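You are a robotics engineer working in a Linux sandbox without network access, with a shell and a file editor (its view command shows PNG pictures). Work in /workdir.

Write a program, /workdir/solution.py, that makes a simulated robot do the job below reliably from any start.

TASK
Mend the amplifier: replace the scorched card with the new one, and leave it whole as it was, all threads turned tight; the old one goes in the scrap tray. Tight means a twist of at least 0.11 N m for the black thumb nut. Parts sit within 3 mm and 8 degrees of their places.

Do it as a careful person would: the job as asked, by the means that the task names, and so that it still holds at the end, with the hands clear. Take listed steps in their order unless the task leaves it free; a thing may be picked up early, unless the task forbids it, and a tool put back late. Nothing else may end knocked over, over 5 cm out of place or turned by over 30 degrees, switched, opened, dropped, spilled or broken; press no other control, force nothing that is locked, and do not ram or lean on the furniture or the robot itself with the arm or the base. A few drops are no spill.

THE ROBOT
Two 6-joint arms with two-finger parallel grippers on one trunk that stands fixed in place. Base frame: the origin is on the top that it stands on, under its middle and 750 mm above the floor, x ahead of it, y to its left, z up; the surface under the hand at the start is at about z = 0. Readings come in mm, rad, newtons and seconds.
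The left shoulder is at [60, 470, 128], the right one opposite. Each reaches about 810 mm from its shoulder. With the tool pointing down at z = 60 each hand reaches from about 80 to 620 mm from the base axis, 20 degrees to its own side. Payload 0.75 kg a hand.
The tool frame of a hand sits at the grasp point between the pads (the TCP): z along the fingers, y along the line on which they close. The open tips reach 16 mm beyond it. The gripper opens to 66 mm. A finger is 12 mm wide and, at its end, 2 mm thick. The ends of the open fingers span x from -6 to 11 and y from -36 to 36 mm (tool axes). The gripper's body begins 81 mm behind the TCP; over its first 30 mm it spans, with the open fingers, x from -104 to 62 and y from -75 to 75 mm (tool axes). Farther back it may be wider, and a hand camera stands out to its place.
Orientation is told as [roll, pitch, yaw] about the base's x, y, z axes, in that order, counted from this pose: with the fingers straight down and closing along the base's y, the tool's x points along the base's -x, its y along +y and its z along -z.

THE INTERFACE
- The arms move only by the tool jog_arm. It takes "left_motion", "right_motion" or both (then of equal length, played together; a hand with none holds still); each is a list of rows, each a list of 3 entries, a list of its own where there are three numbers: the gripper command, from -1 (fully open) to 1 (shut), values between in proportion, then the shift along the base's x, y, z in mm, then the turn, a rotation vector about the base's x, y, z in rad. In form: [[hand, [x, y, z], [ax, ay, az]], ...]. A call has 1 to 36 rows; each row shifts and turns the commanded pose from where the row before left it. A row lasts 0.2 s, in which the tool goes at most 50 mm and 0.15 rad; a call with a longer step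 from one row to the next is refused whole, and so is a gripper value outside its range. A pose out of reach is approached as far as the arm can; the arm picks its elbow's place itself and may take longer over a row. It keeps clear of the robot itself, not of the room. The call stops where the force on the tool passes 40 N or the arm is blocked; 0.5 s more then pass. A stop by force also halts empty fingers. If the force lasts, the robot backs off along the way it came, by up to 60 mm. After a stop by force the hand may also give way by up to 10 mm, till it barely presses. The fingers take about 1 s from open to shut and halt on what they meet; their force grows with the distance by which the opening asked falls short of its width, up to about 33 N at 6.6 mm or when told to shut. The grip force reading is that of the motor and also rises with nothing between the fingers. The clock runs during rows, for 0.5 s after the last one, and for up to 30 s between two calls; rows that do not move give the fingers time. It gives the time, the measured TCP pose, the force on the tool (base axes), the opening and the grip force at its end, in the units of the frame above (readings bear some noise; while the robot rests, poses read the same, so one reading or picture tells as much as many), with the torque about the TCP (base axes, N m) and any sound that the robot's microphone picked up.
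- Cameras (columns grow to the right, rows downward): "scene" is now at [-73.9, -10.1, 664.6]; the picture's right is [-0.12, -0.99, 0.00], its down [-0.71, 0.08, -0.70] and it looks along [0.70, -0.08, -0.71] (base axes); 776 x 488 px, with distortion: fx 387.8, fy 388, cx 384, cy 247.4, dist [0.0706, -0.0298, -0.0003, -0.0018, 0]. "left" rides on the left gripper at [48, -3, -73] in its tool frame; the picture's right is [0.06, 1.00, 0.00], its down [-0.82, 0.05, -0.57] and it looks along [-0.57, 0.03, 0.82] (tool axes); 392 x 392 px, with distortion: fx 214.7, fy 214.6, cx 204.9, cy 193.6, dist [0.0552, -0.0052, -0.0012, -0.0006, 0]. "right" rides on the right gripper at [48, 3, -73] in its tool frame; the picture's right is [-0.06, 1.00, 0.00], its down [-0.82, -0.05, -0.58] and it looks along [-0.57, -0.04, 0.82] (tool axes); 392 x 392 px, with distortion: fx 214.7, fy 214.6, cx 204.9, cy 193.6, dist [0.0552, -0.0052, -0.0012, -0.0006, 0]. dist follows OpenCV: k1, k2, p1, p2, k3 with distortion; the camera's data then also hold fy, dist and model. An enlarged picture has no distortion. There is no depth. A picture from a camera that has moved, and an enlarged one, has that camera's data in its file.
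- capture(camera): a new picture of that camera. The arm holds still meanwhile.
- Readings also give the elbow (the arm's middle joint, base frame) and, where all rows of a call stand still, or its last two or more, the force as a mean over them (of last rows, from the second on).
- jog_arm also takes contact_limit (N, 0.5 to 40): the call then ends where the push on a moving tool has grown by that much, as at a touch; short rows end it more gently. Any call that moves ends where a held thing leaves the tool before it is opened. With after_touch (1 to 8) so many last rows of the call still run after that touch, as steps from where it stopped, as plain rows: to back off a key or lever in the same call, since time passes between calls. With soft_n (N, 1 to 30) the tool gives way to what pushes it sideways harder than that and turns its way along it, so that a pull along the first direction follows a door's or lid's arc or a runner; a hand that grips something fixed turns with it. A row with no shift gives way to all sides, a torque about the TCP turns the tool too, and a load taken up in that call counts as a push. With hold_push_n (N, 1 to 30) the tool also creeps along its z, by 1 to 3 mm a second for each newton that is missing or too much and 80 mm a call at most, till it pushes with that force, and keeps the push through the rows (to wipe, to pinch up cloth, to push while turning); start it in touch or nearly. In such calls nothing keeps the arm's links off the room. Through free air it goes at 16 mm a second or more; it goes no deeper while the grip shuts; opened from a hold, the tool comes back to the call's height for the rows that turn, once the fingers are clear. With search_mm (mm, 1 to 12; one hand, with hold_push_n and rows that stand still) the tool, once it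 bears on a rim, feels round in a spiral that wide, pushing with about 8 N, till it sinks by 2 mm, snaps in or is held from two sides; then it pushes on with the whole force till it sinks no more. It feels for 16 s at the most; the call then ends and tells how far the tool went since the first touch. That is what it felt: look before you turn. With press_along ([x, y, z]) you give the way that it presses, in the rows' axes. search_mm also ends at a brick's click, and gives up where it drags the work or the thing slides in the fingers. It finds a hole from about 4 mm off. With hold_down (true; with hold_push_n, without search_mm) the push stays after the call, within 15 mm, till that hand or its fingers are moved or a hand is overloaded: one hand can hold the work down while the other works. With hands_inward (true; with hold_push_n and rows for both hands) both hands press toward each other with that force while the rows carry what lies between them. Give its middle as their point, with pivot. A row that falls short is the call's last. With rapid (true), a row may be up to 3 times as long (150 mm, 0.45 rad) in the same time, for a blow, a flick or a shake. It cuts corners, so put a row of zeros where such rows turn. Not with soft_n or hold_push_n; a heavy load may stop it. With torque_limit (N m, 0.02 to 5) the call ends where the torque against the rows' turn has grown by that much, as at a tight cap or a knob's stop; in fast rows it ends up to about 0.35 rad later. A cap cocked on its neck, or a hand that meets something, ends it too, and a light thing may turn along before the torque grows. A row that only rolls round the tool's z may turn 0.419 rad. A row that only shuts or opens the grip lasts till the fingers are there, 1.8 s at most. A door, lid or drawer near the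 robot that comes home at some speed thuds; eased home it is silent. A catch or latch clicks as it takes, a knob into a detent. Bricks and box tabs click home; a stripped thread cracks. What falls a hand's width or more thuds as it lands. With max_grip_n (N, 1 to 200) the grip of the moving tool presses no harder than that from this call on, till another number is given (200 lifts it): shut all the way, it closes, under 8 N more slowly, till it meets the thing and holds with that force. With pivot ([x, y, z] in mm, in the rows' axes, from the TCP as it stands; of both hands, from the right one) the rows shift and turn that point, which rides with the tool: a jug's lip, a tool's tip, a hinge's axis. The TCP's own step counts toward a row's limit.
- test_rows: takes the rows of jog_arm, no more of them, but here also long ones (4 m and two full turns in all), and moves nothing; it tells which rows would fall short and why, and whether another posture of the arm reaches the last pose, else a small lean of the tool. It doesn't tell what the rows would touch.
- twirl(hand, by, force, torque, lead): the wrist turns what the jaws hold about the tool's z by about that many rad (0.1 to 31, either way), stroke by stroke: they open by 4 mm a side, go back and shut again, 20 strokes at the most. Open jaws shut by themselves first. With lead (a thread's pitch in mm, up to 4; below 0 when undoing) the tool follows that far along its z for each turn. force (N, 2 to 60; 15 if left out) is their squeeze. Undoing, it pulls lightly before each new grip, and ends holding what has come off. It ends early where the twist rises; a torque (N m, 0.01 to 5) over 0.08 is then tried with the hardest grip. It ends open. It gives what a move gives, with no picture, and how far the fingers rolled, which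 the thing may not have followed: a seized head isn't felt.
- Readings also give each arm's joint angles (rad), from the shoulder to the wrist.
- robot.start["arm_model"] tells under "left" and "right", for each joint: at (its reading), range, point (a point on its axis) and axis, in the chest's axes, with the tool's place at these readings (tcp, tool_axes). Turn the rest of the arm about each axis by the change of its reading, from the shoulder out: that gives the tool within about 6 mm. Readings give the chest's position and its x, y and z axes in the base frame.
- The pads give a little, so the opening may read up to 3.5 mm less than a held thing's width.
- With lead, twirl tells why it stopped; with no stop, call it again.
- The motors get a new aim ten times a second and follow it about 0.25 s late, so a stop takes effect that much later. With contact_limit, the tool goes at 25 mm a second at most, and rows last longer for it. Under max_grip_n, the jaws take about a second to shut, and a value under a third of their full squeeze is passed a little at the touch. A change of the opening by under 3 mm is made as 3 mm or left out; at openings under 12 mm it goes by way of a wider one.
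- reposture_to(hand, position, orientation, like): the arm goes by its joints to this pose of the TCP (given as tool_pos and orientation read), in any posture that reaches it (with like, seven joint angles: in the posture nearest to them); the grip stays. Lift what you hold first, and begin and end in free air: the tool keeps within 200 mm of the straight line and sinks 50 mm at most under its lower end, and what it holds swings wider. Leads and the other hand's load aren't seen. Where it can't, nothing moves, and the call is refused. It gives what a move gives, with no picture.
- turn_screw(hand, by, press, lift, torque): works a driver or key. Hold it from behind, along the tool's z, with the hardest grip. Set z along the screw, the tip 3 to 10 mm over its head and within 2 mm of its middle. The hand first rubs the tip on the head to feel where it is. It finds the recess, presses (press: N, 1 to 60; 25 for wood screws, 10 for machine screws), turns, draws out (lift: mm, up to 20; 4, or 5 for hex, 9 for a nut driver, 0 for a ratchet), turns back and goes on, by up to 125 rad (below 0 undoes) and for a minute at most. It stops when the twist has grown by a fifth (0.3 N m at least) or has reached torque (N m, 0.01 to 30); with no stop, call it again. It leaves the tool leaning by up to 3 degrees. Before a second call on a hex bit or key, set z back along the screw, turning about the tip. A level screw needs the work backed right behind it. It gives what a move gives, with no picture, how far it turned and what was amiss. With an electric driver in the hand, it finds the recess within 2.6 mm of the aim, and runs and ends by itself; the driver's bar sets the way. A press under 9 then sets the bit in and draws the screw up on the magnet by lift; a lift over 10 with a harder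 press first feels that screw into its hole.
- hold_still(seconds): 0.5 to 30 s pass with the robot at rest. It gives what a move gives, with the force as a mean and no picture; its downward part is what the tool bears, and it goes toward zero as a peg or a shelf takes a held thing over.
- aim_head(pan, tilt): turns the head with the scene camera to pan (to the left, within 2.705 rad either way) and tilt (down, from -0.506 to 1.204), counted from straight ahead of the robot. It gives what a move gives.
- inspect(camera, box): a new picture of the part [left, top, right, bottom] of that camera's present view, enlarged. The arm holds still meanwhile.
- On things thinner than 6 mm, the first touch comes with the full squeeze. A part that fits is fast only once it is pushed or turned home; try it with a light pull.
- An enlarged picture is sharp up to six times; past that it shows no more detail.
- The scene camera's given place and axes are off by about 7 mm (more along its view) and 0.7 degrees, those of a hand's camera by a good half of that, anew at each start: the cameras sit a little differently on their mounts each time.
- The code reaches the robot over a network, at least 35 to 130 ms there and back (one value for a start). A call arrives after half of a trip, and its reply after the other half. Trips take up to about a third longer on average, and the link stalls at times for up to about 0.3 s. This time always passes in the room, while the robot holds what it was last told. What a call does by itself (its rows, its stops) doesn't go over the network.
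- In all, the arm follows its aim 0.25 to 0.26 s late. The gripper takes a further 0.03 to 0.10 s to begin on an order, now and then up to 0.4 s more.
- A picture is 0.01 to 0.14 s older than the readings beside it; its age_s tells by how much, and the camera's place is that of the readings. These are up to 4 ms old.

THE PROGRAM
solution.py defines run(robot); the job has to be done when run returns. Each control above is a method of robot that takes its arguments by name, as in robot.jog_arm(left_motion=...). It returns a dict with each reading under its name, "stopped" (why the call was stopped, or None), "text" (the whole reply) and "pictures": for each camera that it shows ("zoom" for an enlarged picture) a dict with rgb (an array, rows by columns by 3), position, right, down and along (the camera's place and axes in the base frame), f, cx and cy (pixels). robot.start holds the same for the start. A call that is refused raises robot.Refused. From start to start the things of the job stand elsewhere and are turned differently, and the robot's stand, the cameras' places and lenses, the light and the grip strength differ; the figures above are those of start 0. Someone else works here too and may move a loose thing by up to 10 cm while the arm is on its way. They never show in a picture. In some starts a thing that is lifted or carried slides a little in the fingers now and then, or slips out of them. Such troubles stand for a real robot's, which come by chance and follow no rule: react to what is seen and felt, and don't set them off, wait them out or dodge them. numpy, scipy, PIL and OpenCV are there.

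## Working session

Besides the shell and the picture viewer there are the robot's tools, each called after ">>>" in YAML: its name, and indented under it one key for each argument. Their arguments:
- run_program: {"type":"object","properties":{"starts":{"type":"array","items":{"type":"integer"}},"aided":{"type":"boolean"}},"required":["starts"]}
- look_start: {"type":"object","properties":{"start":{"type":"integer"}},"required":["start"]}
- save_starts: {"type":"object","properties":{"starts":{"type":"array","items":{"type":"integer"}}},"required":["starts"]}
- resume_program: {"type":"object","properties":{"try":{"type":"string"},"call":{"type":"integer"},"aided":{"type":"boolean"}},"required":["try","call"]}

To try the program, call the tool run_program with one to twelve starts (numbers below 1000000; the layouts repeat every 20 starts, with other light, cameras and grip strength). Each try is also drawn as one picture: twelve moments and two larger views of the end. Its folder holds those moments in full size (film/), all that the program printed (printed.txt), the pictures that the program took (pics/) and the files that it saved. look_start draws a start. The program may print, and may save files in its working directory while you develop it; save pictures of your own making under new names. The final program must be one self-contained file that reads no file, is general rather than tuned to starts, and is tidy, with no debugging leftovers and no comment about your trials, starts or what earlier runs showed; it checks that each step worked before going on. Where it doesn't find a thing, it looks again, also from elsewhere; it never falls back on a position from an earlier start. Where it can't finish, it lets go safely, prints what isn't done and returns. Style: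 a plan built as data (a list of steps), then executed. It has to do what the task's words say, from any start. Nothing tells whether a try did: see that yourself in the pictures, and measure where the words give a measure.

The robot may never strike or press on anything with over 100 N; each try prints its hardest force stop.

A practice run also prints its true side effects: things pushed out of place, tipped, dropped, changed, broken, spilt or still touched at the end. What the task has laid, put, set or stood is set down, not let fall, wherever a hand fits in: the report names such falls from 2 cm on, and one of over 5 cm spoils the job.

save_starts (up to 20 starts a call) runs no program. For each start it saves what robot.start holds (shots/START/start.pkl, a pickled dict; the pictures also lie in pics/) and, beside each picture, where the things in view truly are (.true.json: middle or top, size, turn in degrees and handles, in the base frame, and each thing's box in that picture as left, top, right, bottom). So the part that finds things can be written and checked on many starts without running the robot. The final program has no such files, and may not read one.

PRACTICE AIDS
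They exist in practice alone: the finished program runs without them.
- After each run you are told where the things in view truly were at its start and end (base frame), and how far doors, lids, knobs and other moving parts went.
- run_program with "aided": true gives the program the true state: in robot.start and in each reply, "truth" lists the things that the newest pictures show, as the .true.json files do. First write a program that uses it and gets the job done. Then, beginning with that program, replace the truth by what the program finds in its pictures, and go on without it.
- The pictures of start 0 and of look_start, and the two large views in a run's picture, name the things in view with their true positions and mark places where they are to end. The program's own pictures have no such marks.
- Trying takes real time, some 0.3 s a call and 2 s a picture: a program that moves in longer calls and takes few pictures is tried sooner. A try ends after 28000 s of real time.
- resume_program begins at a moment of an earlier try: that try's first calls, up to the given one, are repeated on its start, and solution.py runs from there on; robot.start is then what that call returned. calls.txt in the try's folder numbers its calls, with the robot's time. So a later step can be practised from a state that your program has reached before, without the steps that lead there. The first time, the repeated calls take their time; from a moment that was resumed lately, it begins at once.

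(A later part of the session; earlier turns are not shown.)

```bash
cd /workdir && sed -n 301,600p src/60_job.py; cat src/70_plan.py; cat dev/full.py dev/mk.py dev/env.py dev/dbg.py dev/sec.sh
```

```text
        for probe in PROBES:
            above = self.aim(part, part.lead + 2, probe)
            arm.move(above, 5)
            arm.settle(above, FINE)
            arm.move(self.aim(part, part.lead - 7, probe), 2.5, free=False)
            if self.height(part) > part.lead - 4:
                arm.rub(6)
            if self.height(part) < part.lead - 4:
                return probe
            self.rises(arm, 5)
        raise Trouble(f"the {part.name} doesn't go onto its seat")

    def check_seat(self, part, tolerance):
        """Looks whether the part, let go of, is down on its seat."""
        seat = self.amp @ part.seat
        if self.sight(part, seat, 0.8, 4)[2, 3] - seat[2, 3] > tolerance:
            raise Trouble(f"the {part.name} stands too high")


class Job(Hands):
    """The steps. Each can be begun again after a trouble."""

    def get_ready(self):
        for arm in self.arms.values():
            arm.reposture(arm.home)
        look = Look(self.amplifier(), "blue", (0, 0, 66), 80, 50, np.pi / 2, 120)
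        for pan in (0, 0.4, -0.4):
            self.link.call("aim_head", pan=pan, tilt=0.95)
            self.head, ahead = self.link.view("scene"), flat(340, 450 * pan, 0)
            poses = recognise(self.overview(ahead[:3, 3], 260), look, ahead, 220, up=8)
            if poses:
                break
        else:
            raise Trouble("the amplifier is nowhere to be seen")
        self.amp = flat(*poses[0][:2, 3], 0, yaw_of(poses[0]))
        self.head.pose = self.amp @ inv(poses[0]) @ self.head.pose
        for arm in self.arms.values():
            for x, y in ((-120, 320), (-180, 260), (-60, 360)):
                arm.travel(pointing_down(carry(self.amp, (x, arm.sign * y, 150))), 150)
                if arm.calibrate():
                    break
            else:
                raise Trouble("the fingertips don't stand out in the picture")
            arm.travel(pointing_down(carry(self.amp, (-30, arm.sign * 70, 160))), 160)
            self.fix(arm, 16)
            self.go_home(arm)

    def unscrew(self, nut):
        if not nut.seated:
            return
        arm = self.grasp(nut, WRIST_END)
        rows = arm.rolling(-1, 0.12) + arm.rolling(1 - STROKE)
        while nut.rise < 2 * THREAD:
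            arm.glide(rows)
            self.check_hold(nut)
            nut.rise += PITCH * STROKE
            if nut.rise > THREAD:
                nut.held = inv(arm.pose) @ flat(*(self.amp @ nut.seat)[:2, 3], nut.seat[2, 3] + THREAD,
                                                heading(arm.pose))
                start = arm.pose
                if self.rises(arm, 5) and (arm.read("force")[2] > -10 or nut.rise > 1.5 * THREAD):
                    nut.seated = False
                    self.rises(arm, 10)
                    return
                arm.move(start, 4, free=False)
                arm.glide(arm.turning_wrist(-WRIST_END))
            rows = (arm.gripping(31) + arm.rows(shifted(arm.command, Z * PITCH * STROKE))
                    + arm.rolling(STROKE) + arm.gripping(0) + arm.rolling(-STROKE))
        raise Trouble(f"the {nut.name} doesn't come off")

    def lift_off(self, part):
        if part.seated:
            arm = self.grasp(part)
            part.seated = False
            if not self.rises(arm, part.lead + 8):
                part.seated = True
                raise Trouble(f"the {part.name} doesn't come off")
            self.check_hold(part)

    def pull_out(self, card):
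        """The left hand holds the amplifier down by its transformer while the right one pulls."""
        rest = self.parts["transformer"]
        goal = self.amp @ rest.seat @ rest.grips[0].pose
        self.arm_for(rest).jaws(0)
        helper = self.over_seat(rest, shifted(goal, Z * 12))
        helper.move(shifted(goal, -Z * 4), 4, free=False)
        helper.push(helper.pose, -Z * 22)
        helper.busy = True
        arm = self.grasp(card)
        start = arm.pose
        for force in range(3, 31, 2):
            arm.push(at_height(start, arm.pose[2, 3] + 0.5), Z * force)
            if self.height(card) > card.lead:
                break
        self.check_hold(card)
        self.fix(arm)
        if self.height(card) < card.lead - 3:
            raise Trouble("the card doesn't come out of its socket")
        card.seated = helper.busy = False
        arm.move(self.aim(card, max(45, self.height(card))), 8, free=False)
        helper.move(shifted(helper.pose, (0, 10, 30)), 8, free=False)

    def scrap(self, card):
        arm, tray = self.pick_up(card), self.parts["scrap tray"]
        pose = self.best_grip(tray, self.find(tray))[0]
        arm.travel(flat(*pose[:2, 3], 50, yaw_of(pose)) @ inv(card.held), TRAVEL)
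        pose = self.sight(tray, pose, 5, 2)
        self.set_down(card, flat(*pose[:2, 3], 9, yaw_of(pose)))
        arm.move(shifted(arm.pose, Z * 40))
        view = arm.view()
        floor = view.project(carry(inv(view.pose), grid(pose @ frame((0, 0, 12)), 40, 52, 2)))
        dark = (sample(view.tone("red", 1), floor) < 25) & (sample(view.hidden, floor) < 0.5)
        if dark.sum() < 100:
            raise Trouble("the scorched card isn't in the scrap tray")

    def hand_over(self, card):
        """The left hand picks the new card up by its back, and the right takes it by its top."""
        lying, taker = self.parts["lying card"], self.arms[card.side]
        giver = self.hold(lying)
        giver.travel(HANDOVER @ inv(lying.held @ LYING), 160)
        self.gauge(lying)
        pose = giver.pose @ lying.held @ LYING
        taker.jaws(card.opening)
        taker.travel(backed(pose @ card.grips[0].pose, 45), 190)
        pose = self.sight(card, pose, 5, 4)
        taker.move(backed(pose @ card.grips[0].pose, 20), 10)
        pose = self.sight(card, pose, 2, 2)
        self.close_on(card, pose, card.grips[0])
        giver.jaws(66)
        lying.held = None
        giver.move(backed(giver.pose, 70))
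        self.gauge(card)

    def plug_in(self, card):
        if not self.holds(card):
            card.held = None
            self.hand_over(card)
        arm = self.over_seat(card, self.aim(card, card.lead + 12))
        self.gauge(card)
        arm.move(self.aim(card, card.lead + 3), 8)
        self.fix(arm)
        self.link.heard = ""
        self.engage(card)
        for force in range(5, 31, 2):
            arm.push(shifted(arm.pose, -Z * 0.5), -Z * force)
            if "snap" in self.link.heard:
                break
        else:
            if self.rises(arm, 5):
                raise Trouble("the card doesn't snap home")
        card.seated = True
        self.let_go(card)
        self.check_seat(card, 2)

    def put_on(self, part):
        """Lowers the bar onto its pins or the lid onto its studs."""
        arm = self.arm_for(part)
        if part.name == "lid":
            if self.holds(part):
                self.put_aside(part)
            self.over_seat(part, shifted(self.amp @ part.seat @ part.grips[0].pose, Z * 13))
            self.hold(part)
            arm.travel(self.aim(part, part.lead + 6), TRAVEL)
        else:
            self.hold(part)
            self.over_seat(part, self.aim(part, part.lead + 5))
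        self.gauge(part)
        arm.move(self.aim(part, -4, self.engage(part)), 3, free=False)
        if self.height(part) > 2.5:
            raise Trouble(f"the {part.name} doesn't go all the way down")
        part.seated = True
        self.let_go(part)
        self.check_seat(part, 3)

    def start_thread(self, nut):
        """Presses the nut lightly on its stud and turns it, until it has sunk into the thread."""
        if nut.seated:
            return
        self.hold(nut)
        arm = self.over_seat(nut, self.aim(nut, nut.lead + 8))
        self.gauge(nut)
        stud = (self.amp @ nut.seat)[:3, 3]
        arm.glide(arm.turning_wrist(-WRIST_END))
        for probe in PROBES:
            arm.glide(arm.turning_wrist(0.8 - WRIST_END))
            above = pointing_down(stud + (*probe, nut.lead + 1.5), heading(arm.pose))
            above = above @ frame(-nut.held[:3, 3])
            arm.move(above, 5)
            arm.settle(above, FINE)
            arm.move(shifted(above, -Z * 8), 3, free=False)
            if self.height(nut) > THREAD + 0.6:
                arm.rub(4)
            nut.seated, nut.rise = True, THREAD - PITCH * (STROKE - 0.8)
            arm.glide(arm.rolling(WRIST_END - arm.joints[5]))
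            if self.height(nut) < THREAD + 0.6:
                self.let_go(nut)
                return
            arm.glide(arm.turning_wrist(-WRIST_END))
            nut.seated = False
            arm.move(above, 4, free=False)
            self.gauge(nut)
        raise Trouble(f"the {nut.name} doesn't take the thread")

    def run_down(self, nut):
        """Turns the nut, slowly near its seat, till it stops even in a fresh grip, if it does."""
        arm = self.grasp(nut, -WRIST_END)
        while nut.rise > -THREAD / 2:
            start = arm.joints[5]
            rate = 0.418 if nut.rise > PITCH * STROKE else 0.17
            stopped = arm.send(arm.rolling(WRIST_END - start, rate), torque_limit=0.06)
            nut.rise -= PITCH * (arm.joints[5] - start)
            if stopped:
                arm.glide(arm.easing() + arm.gripping(31) + arm.rolling(-arm.joints[5])
                          + arm.gripping(0) + arm.rolling(-0.8, 0.12))
                self.check_hold(nut)
                stopped = arm.send(arm.rolling(2.4, 0.15), torque_limit=TIGHT)
                nut.rise -= PITCH * arm.joints[5]
                if stopped and "torque" in stopped:
                    return True
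            arm.glide(arm.gripping(31) + arm.rolling(-WRIST_END - arm.joints[5]) + arm.gripping(0))
            self.check_hold(nut)
        return False

    def tighten(self, nut):
        self.start_thread(nut)
        tight, arm = self.run_down(nut), self.arms[nut.side]
        self.let_go(nut)
        arm.reposture(arm.reachable(at_height(self.seat_of(nut) @ nut.grips[0].pose, 112)))
        if not tight or nut.rise > THREAD / 3:
            nut.rise = max(nut.rise, 0)
            self.unscrew(nut)
            raise Trouble(f"the {nut.name} doesn't run down on its thread")
        nut.rise = 0
        self.fix(arm)
        self.check_seat(nut, THREAD)

    def stand_clear(self):
        for arm in self.arms.values():
            self.go_home(arm)
        if not self.relocate():
            raise Trouble("the amplifier doesn't look whole")

    def recover(self):
        """Takes the hands out of the work, with what they hold loose, and looks afresh."""
        loads = {}
        for part in self.parts.values():
            if self.holds(part) and not part.seated:
                loads[part.side], part.grip = part, part.grip._replace(makeshift=True)
            elif part.held is not None:
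                self.note_loss(part)
        for arm in sorted(self.arms.values(), key=lambda arm: (arm.side in loads, arm.busy)):
            arm.busy = False
            if arm.side not in loads:
                arm.jaws(max(arm.gap + 8, 36) if arm.grip > 0 else arm.gap)
                arm.move(arm.reachable(backed(arm.pose, 25)), 8, free=False)
            arm.move(arm.reachable(at_height(arm.pose, max(arm.pose[2, 3], TRAVEL + 20))), 15,
                     free=False)
            self.go_home(arm)
            arm.reposture(arm.home)
        if self.amp is not None:
            self.relocate()

    def note_loss(self, part):
        """Takes note that the part is no longer held, and of where it has most likely come down."""
        arm = self.arms[part.side]
        pose, part.held = arm.pose @ part.held, None
        level = part.seat[2, 3] if part.seat is not None and self.is_at_amplifier(pose) else 4
        part.place = arm.as_read(flat(*pose[:2, 3], level, yaw_of(pose)))

    def give_up(self):
        """Sets down what the hands hold, and takes them out of the work."""
        self.recover()
        for part in self.parts.values():
            if self.holds(part):
                arm = self.arms[part.side]
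                self.set_down(part, self.amp @ frame((-70, arm.sign * 310, 5)))
                self.go_home(arm)
# ---------------------------------------------------------------------- plan

class Step(NamedTuple):
    words: str
    action: object
    part: str = None


PLAN = [
    Step("find the amplifier", Job.get_ready),
    *[step for nut in NUTS for step in (Step(f"undo the {nut}", Job.unscrew, nut),
                                        Step(f"put the {nut} aside", Job.put_aside, nut))],
    Step("lift off the lid", Job.lift_off, "lid"),
    Step("put the lid aside", Job.put_aside, "lid"),
    Step("lift off the retainer bar", Job.lift_off, "bar"),
    Step("put the retainer bar aside", Job.put_aside, "bar"),
    Step("pull out the scorched card", Job.pull_out, "scorched card"),
    Step("put the scorched card in the scrap tray", Job.scrap, "scorched card"),
    Step("plug in the new card", Job.plug_in, "new card"),
    Step("put the retainer bar on", Job.put_on, "bar"),
    Step("put the lid on", Job.put_on, "lid"),
    *[step for nut in NUTS for step in (Step(f"start the {nut}", Job.start_thread, nut),
                                        Step(f"tighten the {nut}", Job.tighten, nut))],
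    Step("stand clear and look the amplifier over", Job.stand_clear),
]
ATTEMPTS = 5


def perform(job, step, troubles):
    """Tries a step until it has worked; returns whether it has."""
    for attempt in range(ATTEMPTS):
        try:
            if attempt:
                job.recover()
            step.action(job, *[job.parts[step.part]] if step.part else [])
            return True
        except troubles as trouble:
            print(f"Trouble while trying to {step.words}: {trouble}")
    return False


def run(robot):
    job, troubles = Job(robot), (Trouble, robot.Refused, ValueError, IndexError)
    for done, step in enumerate(PLAN):
        if not perform(job, step, troubles):
            print("Not done:", "; ".join(step.words for step in PLAN[done:]))
            try:
                job.give_up()
            except troubles as trouble:
                print("The hands could not be cleared:", trouble)
            return
    print("The amplifier is mended.")
import pickle, builtins, base64, zlib, time, traceback
def print(*a):
    with open('out.txt','a') as f: builtins.print(*[str(x).replace('np.float64','') for x in a],file=f)
np.set_printoptions(precision=1,suppress=True,linewidth=200)
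LOG=[]; OFFSET=0; STATES={}; STATE=globals().get('STATE'); T0=time.time(); JOB=[None]
def ncalls(): return OFFSET+len(LOG)
_call=Link.call
def _logged(self,control,**kw):
    try: r=_call(self,control,**kw)
    except Exception as e:
        print(ncalls(),'REFUSED',control,e); raise
    LOG.append((ncalls()+1,control,kw,dict(r),{k:v for k,v in self.readings.items() if k not in('pictures','truth','text','arm_model')}))
    if r.get('stopped'): print(ncalls(),'STOPPED',r['stopped'][:70])
    if r.get('heard'): print(ncalls(),'SOUND',r['heard'])
    return r
Link.call=_logged
_view=Arm.view
def _view2(self,*a):
    v=_view(self,*a); LOG[-1][3].update(cam=v.pose.copy(),mount=self.mount.copy(),gap=self.gap,side=self.side); return v
Arm.view=_view2
_ov=Hands.overview
def _ov2(self,*a):
    v=_ov(self,*a); LOG[-1][3].update(eye=v.pose.copy()); return v
Hands.overview=_ov2
DEG=np.array([1,1,1,57.3,57.3,57.3])
_locate=locate
def locate(views,shape,expected,doubt,pivot=(0,0,0),count=3):
    f=_locate(views,shape,expected,doubt,pivot,count)
    import sys; who=sys._getframe(1); name=who.f_code.co_name
    if name=='sight': name=sys._getframe(2).f_code.co_name+':'+who.f_locals['part'].name
    LOG[-1][3].update(fit=f.pose,expected=expected,doubt=doubt,pivot=pivot,rows=shape.rows,boxes=shape.boxes,solids=views[0].solids,who=name)
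    print(ncalls(),' ',name,round(f.matched),'%.2f'%f.share,difference(expected,f.pose,pivot)*DEG); return f
_rec=recognise; _good=is_good; FITS=[]
def is_good(f,l): FITS.append('%d/%.2f'%(f.matched,f.share)); return _good(f,l)
def recognise(view,look,near,radius,count=3,up=2.5):
    FITS.clear(); r=_rec(view,look,near,radius,count,up)
    print(ncalls(),'  recognise',look.tone,' '.join(FITS[:5]),[(p[:3,3],round(np.degrees(yaw_of(p)))) for p in r[:1]],'near',near[:3,3]); return r
def truth(name,near=None):
    T=JOB[0].link.readings.get('truth',[]); key={'new':'new card','lyi':'new card','sco':'scorched','lid':'lid','bar':'bar','scr':'scrap tray'}.get(name[:3],'nut')
    T=[t for t in T if key in t['name'] and 'centre' in t]
    if near is not None: T=sorted(T,key=lambda t:norm(np.array(t['centre'])-near))[:1]
    return ' '.join('%s y%d t%d'%(np.array(t['centre']),t['yaw'],t['tilt']) for t in T)
def say(a,t=''):
    j=JOB[0]; h=[p for p in j.parts.values() if p.side==a.side and p.held is not None]
    print(ncalls(),t,a.side[0],a.pose[:3,3],'q6 %.2f'%a.joints[5],'gap',a.gap,'F',a.read('force'),*(['est',(a.pose@h[0].held)[:3,3],'true',truth(h[0].name,a.pose[:3,3])] if h else []))
def traced(cls,name,fn):
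    f=getattr(cls,name)
    def g(self,*a,**k):
        r=f(self,*a,**k); fn(self,r,*a,**k); return r
    setattr(cls,name,g)
traced(Arm,'push',lambda s,r,g,F:say(s,'  push %.0f amp %s'%(F[2],[(t['centre'],t['tilt']) for t in s.link.readings.get('truth',[]) if 'bench' in t['name']])))
traced(Arm,'rub',lambda s,r,*a:say(s,'  rub'))
traced(Arm,'settle',lambda s,r,*a,**k:say(s,'  settle %.1f'%r))
traced(Arm,'move',lambda s,r,g,pace=25,free=True:None if free else say(s,'  move to z %.1f'%g[2,3]))
traced(Hands,'close_on',lambda s,r,p,*a:say(s.arms[p.side],'  grip'))
_plain=is_plain
def is_plain(view,pose,hx,hy):
    r=_plain(view,pose,hx,hy)
    if not r: print(ncalls(),'  not plain',pose[:3,3])
    return r
FIELDS=('side','seated','place','held','rise')
def dump_state(job,tag):
    arms={s:({k:v for k,v in vars(a).items() if k not in('link','chain','lens')},vars(a.chain)) for s,a in job.arms.items()}
    def lens(v): return None if v is None else dict(focal=v.focal,centre=v.centre,dist=v.dist,pose=v.pose,shape=v.rgb.shape)
    STATES[tag]=pickle.dumps(dict(calls=ncalls(),step=tag,arms=arms,lens={s:lens(a.lens) for s,a in job.arms.items()},head=lens(job.head),amp=job.amp,
        parts={n:dict({k:getattr(p,k) for k in FIELDS},grip=p.grip and tuple(p.grip)) for n,p in job.parts.items()},readings={k:v for k,v in job.link.readings.items() if k not in('pictures','text','arm_model')}))
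    pickle.dump(STATES,open('states.pkl','wb'))
def load_state(robot):
    global OFFSET
    s=pickle.loads(zlib.decompress(base64.b64decode(STATE))); OFFSET=s['calls']
    def lens(d):
        v=object.__new__(View); vars(v).update(d); v.rgb=np.zeros(d['shape']); return v
    job=object.__new__(Job); job.link=Link(robot); job.link.readings=s['readings']; job.amp=s['amp']; job.head=lens(s['head']); job.arms={}; job.parts=make_parts()
    for side,(av,cv) in s['arms'].items():
        a=object.__new__(Arm); vars(a).update(av); a.link=job.link; a.chain=object.__new__(Chain); vars(a.chain).update(cv); a.lens=lens(s['lens'][side]); job.arms[side]=a
    for n,d in s['parts'].items():
        p=job.parts[n]; vars(p).update(d); p.grip=Grip(*d['grip']) if d.get('grip') else p.grips[0]
    for a in job.arms.values(): a.busy=False
    return job,s['step']
def run(robot):
    job,first=load_state(robot) if STATE else (Job(robot),0); JOB[0]=job; troubles=(Trouble,robot.Refused)
    try:
        for k,step in enumerate(globals().get('DEVPLAN',PLAN)):
            if k<first: continue
            if k>=globals().get('LAST',99): break
            if k: dump_state(job,k)
            print('== %d %s | call %d t %.0f real %.0f'%(k,step.words,ncalls(),job.link.readings['time_s'],time.time()-T0))
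            if not perform(job,step,troubles):
                print('GAVE UP'); builtins.print('GAVE UP at',step.words); job.give_up(); return
        print('== END call %d t %.0f real %.0f'%(ncalls(),job.link.readings['time_s'],time.time()-T0))
    except Exception:
        print(traceback.format_exc()); raise
    finally:
        pickle.dump((robot.start,LOG),open('log.pkl','wb'))

_send=Arm.send
def _send2(self,rows,**o):
    r=_send(self,rows,**o)
    if o: print(ncalls(),'  roll',len(rows),o,'q6 %.2f'%self.joints[5],'M',self.read('moment')[2],'stop' if r else '',truth('nut',self.pose[:3,3]))
    return r
Arm.send=_send2
# usage: mk.py [extra.py|-] [run step]   -> solution.py (dev build);  mk.py final -> clean build
import sys,glob,pickle,zlib,base64
txt=''.join(open(f).read() for f in sorted(glob.glob('/workdir/src/*.py')))
if sys.argv[1:]!=['final']:
    if len(sys.argv)>2:
        d=glob.glob('/workdir/runs/%s*'%sys.argv[2])[0]
        st=pickle.load(open(d+'/states.pkl','rb'))[int(sys.argv[3])]
        txt+='STATE=%r\n'%base64.b64encode(zlib.compress(st))
        print('resume',d.split('/')[-1],'call',pickle.loads(st)['calls'])
    txt+=open('/workdir/dev/full.py').read()
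    if len(sys.argv)>1 and sys.argv[1]!='-': txt+=open(sys.argv[1]).read()
compile(txt,'s','exec')
open('/workdir/solution.py','w').write(txt)
import glob as _g
for _f in sorted(_g.glob('/workdir/src/*.py'))+['/workdir/dev/dbg.py']:
    exec(compile(open(_f).read(),_f,'exec'))
import pickle
def overlay(view,shape,pose,k=2,reach=2.5):
    im=cv2.resize((255*(view.rgb/255)**0.7).astype(np.uint8),None,fx=k,fy=k,interpolation=cv2.INTER_CUBIC)
    return draw(im,view,shape,pose,k,reach)
def draw(im,view,shape,pose,k=2,reach=2.5):
    g=np.sqrt(view.focal[0]/215)
    P,tg,n,tr=find_edges(view,shape,pose,reach*g)
    if len(P):
        uv=view.project(carry(pose,P)); miss=np.sum((tg-uv)*n,1)
        for p,m,t in zip(uv,miss,tr):
            cv2.circle(im,tuple(np.round((p+.5)*k-.5).astype(int)),1,(0,255,0) if t>.3 and abs(m)<.8*g else (255,0,0) if t>.3 else (255,0,255),-1)
    return im
def tile(ims,cols):
    h=max(i.shape[0] for i in ims); w=max(i.shape[1] for i in ims)
    ims=[np.pad(i,((0,h-i.shape[0]),(0,w-i.shape[1]),(0,0))) for i in ims]
    while len(ims)%cols: ims.append(np.zeros_like(ims[0]))
    return np.vstack([np.hstack(ims[i:i+cols]) for i in range(0,len(ims),cols)])
def save(name,rgb): cv2.imwrite('/workdir/tmp/'+name+'.png',np.ascontiguousarray(rgb[:,:,::-1]))
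def loadlog(n,start='*'):
    import glob,pickle
    return pickle.load(open(glob.glob('/workdir/runs/%03d_start%s/log.pkl'%(n,start))[0],'rb'))
np.set_printoptions(precision=2,suppress=True,linewidth=200)
def toolread(rd,h): return frame(rd[h+'_tool_pos'],Rotation.from_euler('xyz',rd[h+'_orientation']).as_matrix()@FINGERS_DOWN)
def logview(LOG,n):
    row=[r for r in LOG if r[0]==n][0]; r=row[3]; v=View(list(r['pictures'].values())[0])
    if 'cam' in r:
        v.pose=r['cam']; v.mount=r['mount']; v.gap=r['gap']
        for side in (-1, 1):
            c=finger_corners(r['gap'],side); v.hide(carry(inv(r['mount']),[*c,c[-1]+side*90*Y,c[0]+side*90*Y]),round(v.focal[0]/90))
    return v
def rect(v,pose,x0,x1,y0,y1,z,s=5,step=10,g=.8):
    """pose: thing in camera frame. picture: +x up, +y left"""
    Xs,Ys=np.meshgrid(np.arange(x1,x0,-1/s),np.arange(y1,y0,-1/s),indexing='ij')
    uv=v.project(carry(pose,np.dstack([Xs,Ys,np.full(Xs.shape,z)]))).astype(np.float32)
    im=cv2.remap((255*(v.rgb/255)**g).astype(np.uint8),uv[...,0],uv[...,1],cv2.INTER_CUBIC)
    for x in range(int(np.ceil(x0/step))*step,int(x1)+1,step):
        r=int(round((x1-x)*s)); cv2.putText(im,str(x),(2,r+4),0,0.35,(255,0,255),1)
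        for y in range(int(np.ceil(y0/step))*step,int(y1)+1,step): cv2.drawMarker(im,(int(round((y1-y)*s)),r),(255,0,255),cv2.MARKER_CROSS,3)
    for y in range(int(np.ceil(y0/step))*step,int(y1)+1,step): cv2.putText(im,str(y),(int(round((y1-y)*s))-10,10),0,0.35,(255,0,255),1)
    return im
def bundle(groups,poses,fn,params,free,reaches=(6,5,4,3,3,2.5),doubt=(3,3,3,.03,.03,.03),pivot=(0,0,40),pd=3.):
    """groups: list of lists of views sharing a camera pose; poses: thing in camera frame"""
    params=dict(params); p0=dict(params); poses=[p.copy() for p in poses]; e0=[p.copy() for p in poses]; pivot=np.array(pivot,float); n=len(free)
    for reach in reaches:
        sh=fn(**params); P0=sh.arrays[0]
        dP=[]
        for k in free:
            q=dict(params); q[k]+=1e-3; Pk=fn(**q).arrays[0]
            dP.append((Pk-P0)/1e-3 if Pk.shape==P0.shape else -(fn(**dict(params,**{k:params[k]-1e-3})).arrays[0]-P0)/1e-3)
        dP=np.array(dP).reshape(n,len(P0),3); key={tuple(np.round(p,6)):i for i,p in enumerate(P0)}
        N=n+6*len(poses); H=np.zeros((N,N)); g=np.zeros(N); tot=vis=0
        for i,(vs,pose) in enumerate(zip(groups,poses)):
            sl=slice(n+6*i,n+6*i+6); S=np.diag(1/np.square(doubt)); H[sl,sl]+=S; g[sl]-=S@difference(e0[i],pose,pivot)
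            for v in vs:
                gr=np.sqrt(v.focal[0]/215); P,tg,nr,tr=find_edges(v,sh,pose,reach*gr)
                if not len(P): continue
                idx=[key[tuple(np.round(p,6))] for p in P]; loc=carry(pose,P); uv=v.project(loc); miss=np.sum((tg-uv)*nr,1)
                s=np.stack([np.sum((v.project(loc+.01*ax)-uv)*nr,1) for ax in pose[:3,:3].T],1)*100
                Jm=np.zeros((len(P),N)); Jm[:,sl]=np.c_[s,np.cross(P-pivot,s)]; Jm[:,:n]=np.einsum('kij,ij->ik',dP[:,idx],s)
                w=tr/(1+(miss/(.3*reach*gr))**2)**2; tot+=w.sum(); vis+=len(P); w=w/(.7*gr)**2
                H+=Jm.T@(Jm*w[:,None]); g+=Jm.T@(w*miss)
        H[:n,:n]+=np.eye(n)/pd**2; g[:n]-=np.array([params[k]-p0[k] for k in free])/pd**2
        d=np.linalg.solve(H,g)
        for k,x in zip(free,d): params[k]+=x
        poses=[nudged(p,d[n+6*i:n+6*i+6],pivot) for i,p in enumerate(poses)]
    sd=np.sqrt(np.diag(inv(H)))
    print('share %.2f'%(tot/vis),'  '.join('%s=%.2f(%.2f)'%(k,params[k],s) for k,s in zip(free,sd)))
    return params,poses
def logpic(LOG,n,size=470,fit=True):
    r=[x for x in LOG if x[0]==n][0][3]; v=logview(LOG,n)
    if fit and 'fit' in r:
        sh=Shape(); sh.rows=r['rows']; sh.boxes=r['boxes']; v.solids=r['solids']; im=overlay(v,sh,r['fit'])
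    else: im=(255*(v.rgb/255)**.7).astype(np.uint8)
    im=cv2.resize(im,(size*im.shape[1]//im.shape[0],size),interpolation=cv2.INTER_AREA if im.shape[0]>size else cv2.INTER_CUBIC)
    return cv2.putText(im,str(n),(4,16),0,.6,(255,0,255),2)
def logrows(LOG,a,b,side):
    for n,c,kw,r,rd in LOG:
        if a<=n<=b and c=='jog_arm':
            m=kw.get(side+'_motion'); 
            if m: print(n,len(m),'shift',np.sum([x[1] for x in m],0).round(1),'turn',np.degrees(np.sum([x[2] for x in m],0)).round(1),'pos',rd[side+'_tool_pos'],np.degrees(rd[side+'_orientation']).round(1),'F',rd[side+'_force'],rd[side+'_finger_gap'])
def joint_log(st,LOG,side,a,b):
    ch=Chain(st['arm_model'][side],np.array(st['chest position'])); cmd=None; last=None
    for n,c,kw,r,rd in LOG:
        if c=='reposture_to' and kw['hand']==side: cmd=frame(kw['position'],Rotation.from_euler('xyz',kw['orientation']).as_matrix()@FINGERS_DOWN)
        m=kw.get(side+'_motion')
        if m and cmd is not None:
            for x in m: cmd=frame(cmd[:3,3]+x[1],turn(x[2])@cmd[:3,:3])
            q=ch.inverse(toolread(rd,side),np.array(rd[side+'_joint angles'])[JOINTS]*ch.signs); e=ch.inverse(cmd,q)-q
            if a<=n<=b: print(n,len(m),'t',rd['time_s'],'dq',((q-last)*1e3).round(0),'cmd-q',(e*1e3).round(0),'F',rd[side+'_force'],r['stopped'] or '')
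            last=q
# usage: sec.sh run start from to   -> out.txt from step "from" up to step "to"
awk -v a=$3 -v b=$4 '/^== [0-9]/{s=$2} s>=a && s<b' runs/$1_start$2/out.txt | grep -v "move to z 2[01][0-9]\.\|move to z 15[0-9]\." | sed 's/  */ /g; s/\[ /[/g; s/ \]/]/g' | cut -c1-${W:-175}
```

```bash
cd /workdir && bash dev/sec.sh 025 34 13 14 | head -60; echo; grep -n Trouble runs/025_*/out.txt | cut -c1-200
```

```text
== 13 pull out the scorched card | call 145 t 370 real 1182
149 fix 250 0.87 [-2.6 -1. -1.5 -0.5 0.9 -0.7]
151 fix 156 0.79 [-0.2 -0.2 0.2 -0. -0.1 -0.1]
152 move to z 54.4 l [352.2 117.3 57.5] q6 -1.68 gap 0.0 F [1. 0.5 6.7]
153 push -22 amp [([334.0, 71.0, 40.0], 0)] l [352.1 117.2 57.4] q6 -1.66 gap 0.0 F [2.3 -4.5 27.8]
156 fix 276 0.83 [0.1 0.5 -0.2 0.3 0. -0.4]
158 fix 201 0.84 [-0.6 -0.5 0.1 -0.1 -0.1 0.6]
159 settle 1.3 r [351.4 28.1 51.3] q6 2.51 gap 44.1 F [2.5 3.2 4.2]
160 grip r [351. 27.9 50.8] q6 2.51 gap 16.7 F [-0.1 1.2 0.5] est [350.6 31.1 12.] true [339. 43. 31.] y-90 t0
161 push 3 amp [([334.0, 71.0, 40.0], 0)] r [350.9 27.9 50.9] q6 2.51 gap 16.7 F [-2.8 -2.9 -12.] est [350.5 31.1 12.1] true [339. 43. 31.] y-90 t0
162 push 5 amp [([334.0, 71.0, 40.0], 0)] r [351. 28.2 52.] q6 2.51 gap 16.7 F [0.2 1.2 -10.1] est [350.6 31.3 13.2] true [339. 43. 32.] y-90 t0
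163 push 7 amp [([334.0, 71.0, 40.0], 0)] r [350.9 28.2 52.5] q6 2.51 gap 16.7 F [-3.5 -3.6 -14.6] est [350.5 31.3 13.7] true [339. 43. 33.] y-90 t0
164 push 9 amp [([334.0, 71.0, 40.0], 0)] r [350.9 28. 52.8] q6 2.51 gap 16.7 F [9.3 15.7 -13.3] est [350.5 31.1 14.] true [339. 43. 33.] y-90 t0
165 push 11 amp [([334.0, 71.0, 40.0], 0)] r [350.9 28. 53.1] q6 2.51 gap 16.7 F [2.3 5.2 -17.7] est [350.5 31.1 14.3] true [339. 43. 34.] y-90 t0
166 push 13 amp [([334.0, 71.0, 40.0], 0)] r [350.8 28.1 53.7] q6 2.51 gap 16.7 F [6. 11.8 -18.4] est [350.4 31.2 14.9] true [339. 43. 34.] y-90 t0
167 push 15 amp [([334.0, 71.0, 40.0], 0)] r [350.8 28.1 54.] q6 2.51 gap 16.7 F [12.6 19.1 -18.8] est [350.4 31.3 15.2] true [339. 43. 34.] y-90 t0
168 push 17 amp [([334.0, 71.0, 40.0], 0)] r [350.8 28.1 54.2] q6 2.51 gap 16.7 F [14.5 24.1 -19.5] est [350.4 31.3 15.4] true [339. 43. 34.] y-90 t0
169 push 19 amp [([334.0, 71.0, 40.0], 0)] r [350.8 28.5 54.3] q6 2.51 gap 16.9 F [17.4 28.5 -18.3] est [350.4 31.8 15.5] true [339. 43. 35.] y-90 t1
170 push 21 amp [([334.0, 71.0, 40.0], 0)] r [351. 29.2 54.8] q6 2.51 gap 16.9 F [15.2 24.6 -20.] est [350.6 32.6 16.] true [339. 43. 36.] y-90 t1
171 push 23 amp [([334.0, 71.0, 40.0], 0)] r [351. 29.7 56.3] q6 2.52 gap 16.9 F [12.3 18.5 -23.] est [350.6 33.2 17.5] true [340. 44. 37.] y-90 t2
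172 STOPPED stopped in row 2 (right hand): the force on the tool passed its limit 
172 SOUND pop
Trouble while trying to pull out the scorched card: stopped in row 2 (right hand): the force on the tool passed its limit at 40 N (the readings are from after the stop); the c
174 move to z 92.6 r [351.6 26. 83.5] q6 2.51 gap 35.9 F [9.1 15.2 -1.4]
179 move to z 107.7 l [380.1 103.4 143.3] q6 -1.66 gap 35.9 F [2.5 -3.4 -4.3]
183 relocate 429 0.81 [-1.3 0.9 -0.3 0.1 -0.7 0.1]
183 relocate 429 0.81 [-0.8 -0.1 -0.3 0.1 -0.7 -0.]
186 fix 225 0.78 [0.6 -0.2 -0.2 0.1 0.3 0.]
188 fix 123 0.63 [-0.5 -0.5 0.4 -0.2 -0.2 0.]
189 move to z 54.4 l [351. 117.9 57.4] q6 -1.68 gap 0.0 F [-0.5 0.7 7.6]
190 push -22 amp [([334.0, 71.0, 40.0], 0)] l [351. 117.9 57.3] q6 -1.67 gap 0.0 F [-3.2 4.1 34.3]
193 fix 249 0.76 [1.5 -0.6 -0.3 0.1 0.4 -0.7]
195 fix 180 0.72 [-1.3 -0.1 0.1 -0.1 -0.4 0.5]
197 settle 1.4 r [350. 29. 52.2] q6 2.51 gap 43.9 F [4.1 8.8 1.]
Trouble while trying to pull out the scorched card: the scorched card isn't in the hand
200 move to z 75.7 r [353.4 15.2 74.1] q6 2.51 gap 35.9 F [3.5 7.2 -3.3]
205 move to z 79.6 l [353.7 130.8 85.3] q6 -1.71 gap 35.9 F [7. -5.7 -2.9]
209 relocate 425 0.80 [-0.7 -0.3 -0.3 0. -0.8 -0.]
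209 relocate 425 0.80 [-0.8 -0.1 -0.3 0.1 -0.8 0.]
212 fix 217 0.74 [0.1 0.8 -0.3 0.2 0.2 0.]
214 fix 124 0.59 [-0.2 -0.5 0.1 -0.1 -0.3 -0.1]
215 move to z 54.4 l [350.6 116.2 57.3] q6 -1.69 gap 0.0 F [0.7 1. 7.]
216 push -22 amp [([334.0, 71.0, 40.0], 0)] l [350.6 116.1 57.2] q6 -1.68 gap 0.0 F [-3.1 3.5 31.7]
219 fix 237 0.76 [0.5 0.2 0.1 0.1 0.3 -0.2]
221 fix 154 0.67 [-0.4 -0.2 -0.2 -0. -0.2 0.3]
224 settle 0.4 r [350.5 29.9 51.1] q6 2.51 gap 44.1 F [6.2 9.3 0.9]
Trouble while trying to pull out the scorched card: the scorched card isn't in the hand
227 move to z 74.9 r [353.1 20.2 77.4] q6 2.51 gap 35.9 F [6.1 10. -1.4]
232 move to z 78.1 l [354.1 132.9 80.8] q6 -1.71 gap 35.9 F [6.3 -5.8 -3.6]
236 relocate 424 0.80 [-0.7 -0.2 -0.3 0. -0.8 -0.]
236 relocate 424 0.80 [-0.8 -0. -0.3 0. -0.8 0.]
239 fix 232 0.78 [0.1 0.7 -0.2 0.1 0.3 -0.]
241 fix 120 0.59 [-0.4 -0.7 0.3 -0. -0.3 0.1]
242 move to z 54.4 l [352.4 116.1 57.4] q6 -1.70 gap 0.0 F [1.8 0.1 6.9]
243 push -22 amp [([334.0, 70.0, 40.0], 0)] l [352.4 116. 57.3] q6 -1.70 gap 0.0 F [2.7 -2.1 27.9]
246 fix 239 0.74 [0.5 0.5 -0.1 -0. 0.2 -0.5]
248 fix 164 0.68 [-1. -0.6 0.4 -0.1 -0.3 0.5]
250 settle 1.6 r [350.5 29. 50.1] q6 2.52 gap 44.1 F [5.9 10.8 0.]
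Trouble while trying to pull out the scorched card: the scorched card isn't in the hand
253 move to z 74.0 r [351.3 22.2 75.] q6 2.52 gap 35.9 F [4.8 10.5 -2.4]

runs/025_start23/out.txt:142:Trouble while trying to put the retainer bar on: the bar is nowhere to be seen
runs/025_start23/out.txt:168:Trouble while trying to put the retainer bar on: the bar is nowhere to be seen
runs/025_start23/out.txt:194:Trouble while trying to put the retainer bar on: the bar is nowhere to be seen
runs/025_start23/out.txt:220:Trouble while trying to put the retainer bar on: the bar is nowhere to be seen
runs/025_start23/out.txt:246:Trouble while trying to put the retainer bar on: the bar is nowhere to be seen
runs/025_start25/out.txt:103:Trouble while trying to plug in the new card: the lying card isn't seen where it should be
runs/025_start34/out.txt:90:Trouble while trying to pull out the scorched card: stopped in row 2 (right hand): the force on the tool passed its limit at 40 N (the readings are from after the stop); th
runs/025_start34/out.txt:104:Trouble while trying to pull out the scorched card: the scorched card isn't in the hand
runs/025_start34/out.txt:118:Trouble while trying to pull out the scorched card: the scorched card isn't in the hand
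runs/025_start34/out.txt:132:Trouble while trying to pull out the scorched card: the scorched card isn't in the hand
runs/025_start34/out.txt:146:Trouble while trying to pull out the scorched card: the scorched card isn't in the hand
runs/025_start38/out.txt:91:Trouble while trying to pull out the scorched card: the card doesn't come out of its socket
```

```bash
cd /workdir && for s in 21 22 29 33 37 38 39 25 32 36 23; do echo "--- $s"; bash dev/sec.sh 025 $s 13 14 | grep -E "push|SOUND|STOP|Trouble" | awk '{printf "%s\n", $0}' | sed 's/amp \[.*\])\] //; s/q6 [-0-9.]* //' | cut -c1-150 | tail -5; done
```

```text
--- 21
172 push 13 amp [([334.0, 69.0, 40.0], 0)] r [343.8 45. 51.4] gap 16.8 F [-2. -4.2 -22.] est [343.6 48.8 13.1] true [339. 41. 32.] y-90 t0
173 push 15 amp [([334.0, 69.0, 40.0], 0)] r [343.8 45. 51.9] gap 16.8 F [3.1 5.7 -20.9] est [343.6 48.8 13.6] true [339. 41. 33.] y-90 t0
174 push 17 amp [([334.0, 69.0, 40.0], 0)] r [343.9 44.9 53.6] gap 16.8 F [-2.7 -4.4 -23.7] est [343.5 48.6 15.3] true [339. 41. 35.] y-90 t0
175 SOUND pop
175 push 19 amp [([334.0, 69.0, 40.0], 0)] r [351.3 59. 105.1] gap 16.9 F [2.9 4.3 -3.7] est [352.9 66.7 67.4] true [347. 56. 87.] y-91 t3
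--- 22
166 push 5 amp [([333.0, 71.0, 40.0], 0)] r [334.6 41.1 53.3] gap 16.8 F [-5.3 -7.1 -13.5] est [335. 42.6 14.5] true [339. 43. 34.] y-90 t1
167 push 7 amp [([333.0, 71.0, 40.0], 0)] r [334.4 40.8 54.] gap 16.8 F [2.4 3.4 -13.6] est [334.9 42.2 15.2] true [339. 43. 34.] y-90 t1
168 push 9 amp [([333.0, 71.0, 40.0], 0)] r [334.4 40.9 54.4] gap 16.8 F [-3.4 -3.6 -17.1] est [334.9 42.3 15.6] true [339. 43. 35.] y-90 t1
169 SOUND pop
169 push 11 amp [([333.0, 71.0, 40.0], 0)] r [339.3 50.1 83.8] gap 16.8 F [0.8 0.6 -4.9] est [341. 54. 45.2] true [344. 54. 65.] y-90 t3
--- 29
167 push 17 amp [([334.0, -30.0, 40.0], 0)] r [335.8 -64.8 54.6] gap 16.7 F [1.7 -0.8 -24.5] est [335.7 -62.9 15.2] true [339. -58. 34.] y-90 t0
168 push 19 amp [([334.0, -30.0, 40.0], 0)] r [335.9 -64.6 55.3] gap 16.7 F [1.2 1.1 -25.2] est [335.8 -62.7 15.9] true [339. -58. 35.] y-90 t0
169 push 21 amp [([334.0, -30.0, 40.0], 0)] r [336.3 -64.4 56.3] gap 16.7 F [5.3 5.2 -22.9] est [336.2 -62.5 16.9] true [339. -58. 36.] y-90 t0
170 SOUND pop
170 push 23 amp [([334.0, -30.0, 40.0], 0)] r [345.3 -50.8 104.8] gap 16.7 F [-0.5 -0.5 -4.4] est [347.9 -45. 65.9] true [349. -42. 85.] y-91 t4
--- 33
172 push 9 amp [([333.0, 19.0, 40.0], 0)] r [337.1 -8.2 54.2] gap 16.8 F [-0.4 -0.5 -19.] est [337.4 -5.8 14.4] true [338. -9. 34.] y-91 t1
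173 push 11 amp [([333.0, 19.0, 40.0], 0)] r [337.3 -8.3 55.1] gap 16.8 F [3.1 4.2 -17.9] est [337.6 -5.9 15.3] true [338. -9. 34.] y-91 t1
174 push 13 amp [([333.0, 19.0, 40.0], 0)] r [337.5 -8.3 55.6] gap 16.8 F [2.5 3.2 -18.3] est [337.7 -5.8 15.8] true [338. -9. 35.] y-91 t0
175 SOUND pop
175 push 15 amp [([333.0, 19.0, 40.0], 0)] r [343.8 3. 90.9] gap 16.8 F [-0.1 0.8 -6.4] est [345.7 8.3 51.4] true [346. 3. 71.] y-91 t4
--- 37
173 push 23 amp [([334.0, 18.0, 40.0], 0)] r [341.1 -9.4 55.1] gap 16.7 F [-0.1 -0.2 -28.9] est [340.9 -6.9 14.8] true [339. -10. 34.] y-90 t0
174 push 25 amp [([334.0, 18.0, 40.0], 0)] r [341.2 -9.1 55.6] gap 16.7 F [3. 2.6 -29.9] est [341. -6.6 15.3] true [339. -10. 34.] y-90 t1
175 push 27 amp [([334.0, 18.0, 40.0], 0)] r [341.3 -8.9 56.] gap 16.7 F [4.6 4.6 -31.9] est [341.1 -6.4 15.7] true [339. -10. 35.] y-90 t1
176 SOUND pop
176 push 29 amp [([334.0, 18.0, 40.0], 0)] r [351.4 10.6 124.9] gap 17.1 F [3.4 5.1 -2.4] est [354.1 19. 85.5] true [351. 11. 104.] y-91 t5
--- 38
222 push 19 amp [([332.0, 20.0, 40.0], 0)] r [344. -4.7 52.8] gap 16.8 F [-1.7 -1.6 -21.6] est [344. -1.9 13.9] true [338. -8. 35.] y-90 t0
223 push 21 amp [([332.0, 20.0, 40.0], 0)] r [344.1 -4.6 53.3] gap 16.8 F [5. 7.5 -24.5] est [344.1 -1.8 14.4] true [338. -8. 36.] y-90 t1
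224 push 23 amp [([332.0, 20.0, 40.0], 0)] r [344.3 -4.3 54.3] gap 16.9 F [4.5 5.9 -25.2] est [344.2 -1.4 15.4] true [338. -7. 37.] y-90 t1
225 SOUND pop
225 push 25 amp [([332.0, 20.0, 40.0], 0)] r [352.4 11.3 110.5] gap 16.9 F [1.3 3. -4.4] est [355. 18.6 72.3] true [348. 10. 93.] y-91 t4
--- 39
179 push 15 amp [([334.0, 19.0, 40.0], 0)] r [342.2 -7.2 54.7] gap 16.6 F [-0.6 -0.2 -21.7] est [342. -5.6 14.3] true [339. -9. 33.] y-90 t0
180 push 17 amp [([334.0, 19.0, 40.0], 0)] r [342.4 -6.9 54.9] gap 16.6 F [-1. -2.1 -24.5] est [342.2 -5.3 14.5] true [339. -9. 34.] y-90 t0
181 push 19 amp [([334.0, 19.0, 40.0], 0)] r [342.4 -6.8 55.4] gap 16.6 F [-0.5 -2.1 -25.9] est [342.2 -5.2 15.] true [339. -9. 34.] y-90 t0
182 SOUND pop
182 push 21 amp [([334.0, 19.0, 40.0], 0)] r [350.3 7.7 102.5] gap 16.6 F [2.6 6.1 -3.5] est [352.2 13.5 62.5] true [348. 7. 82.] y-91 t4
--- 25
175 push 17 amp [([334.0, 20.0, 40.0], 0)] r [331.8 -5. 53.] gap 16.7 F [4.1 4.5 -20.1] est [332. -3.5 14.4] true [340. -8. 34.] y-91 t0
176 push 19 amp [([334.0, 20.0, 40.0], 0)] r [331.6 -5.1 53.2] gap 16.7 F [5.3 8.2 -21.4] est [331.8 -3.6 14.6] true [340. -8. 34.] y-91 t0
177 push 21 amp [([334.0, 20.0, 40.0], 0)] r [332. -4.4 54.5] gap 16.9 F [2.9 4.1 -22.7] est [332.2 -2.8 15.9] true [340. -8. 35.] y-91 t1
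178 SOUND pop
178 push 23 amp [([334.0, 20.0, 40.0], 0)] r [342. 11.8 108.4] gap 16.9 F [2.6 4.6 -2.3] est [344.7 17.8 70.3] true [351. 9. 90.] y-91 t3
--- 32
170 push 15 amp [([334.0, 20.0, 40.0], 0)] r [331.7 -14.2 53.7] gap 16.8 F [2.4 3.5 -20.3] est [331.8 -12. 13.6] true [340. -8. 33.] y-90 t0
171 push 17 amp [([334.0, 20.0, 40.0], 0)] r [331.8 -14.1 54.1] gap 16.8 F [5.6 7.5 -23.6] est [331.9 -11.9 14.] true [340. -8. 33.] y-90 t0
172 push 19 amp [([334.0, 20.0, 40.0], 0)] r [331.9 -14. 55.1] gap 16.8 F [-0.6 0.1 -25.9] est [332. -11.8 15.] true [340. -8. 34.] y-90 t0
173 SOUND pop
173 push 21 amp [([334.0, 20.0, 40.0], 0)] r [340.5 0.6 106.3] gap 16.8 F [0.2 0.1 -4.1] est [343.1 6.9 66.7] true [349. 8. 86.] y-91 t2
--- 36
165 push 9 amp [([334.0, 19.0, 40.0], 0)] r [346.9 -16.2 54.2] gap 16.8 F [-2.9 -4.3 -18.] est [346.8 -13. 14.6] true [339. -9. 34.] y-90 t0
166 push 11 amp [([334.0, 19.0, 40.0], 0)] r [347. -16.1 54.6] gap 16.8 F [2.5 4.1 -17.5] est [347. -12.9 15.] true [339. -9. 34.] y-90 t0
167 push 13 amp [([334.0, 19.0, 40.0], 0)] r [347. -16.1 55.3] gap 16.8 F [0.1 -0.1 -21.5] est [346.9 -12.8 15.7] true [339. -9. 34.] y-90 t0
168 SOUND pop
168 push 15 amp [([334.0, 19.0, 40.0], 0)] r [352.8 -5.6 91.6] gap 16.8 F [0.2 0.5 -4.9] est [354.3 0.7 52.4] true [346. 4. 71.] y-91 t4
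--- 23
166 push 9 amp [([334.0, 21.0, 40.0], 0)] r [345.2 -15.6 52.7] gap 16.8 F [2. 2.4 -15.7] est [345.2 -11.9 13.] true [340. -7. 32.] y-90 t0
167 push 11 amp [([334.0, 21.0, 40.0], 0)] r [345.2 -15.5 53.2] gap 16.8 F [4.8 4.8 -16.1] est [345.2 -11.8 13.5] true [340. -7. 33.] y-90 t0
168 push 13 amp [([334.0, 21.0, 40.0], 0)] r [345.2 -15.3 54.2] gap 16.8 F [2.4 3.5 -18.2] est [345.2 -11.6 14.5] true [340. -7. 34.] y-90 t0
169 SOUND pop
169 push 15 amp [([334.0, 21.0, 40.0], 0)] r [351.2 -5.7 90.5] gap 16.8 F [1.1 1.5 -3.6] est [352.6 0.9 51.2] true [347. 5. 71.] y-90 t4
```

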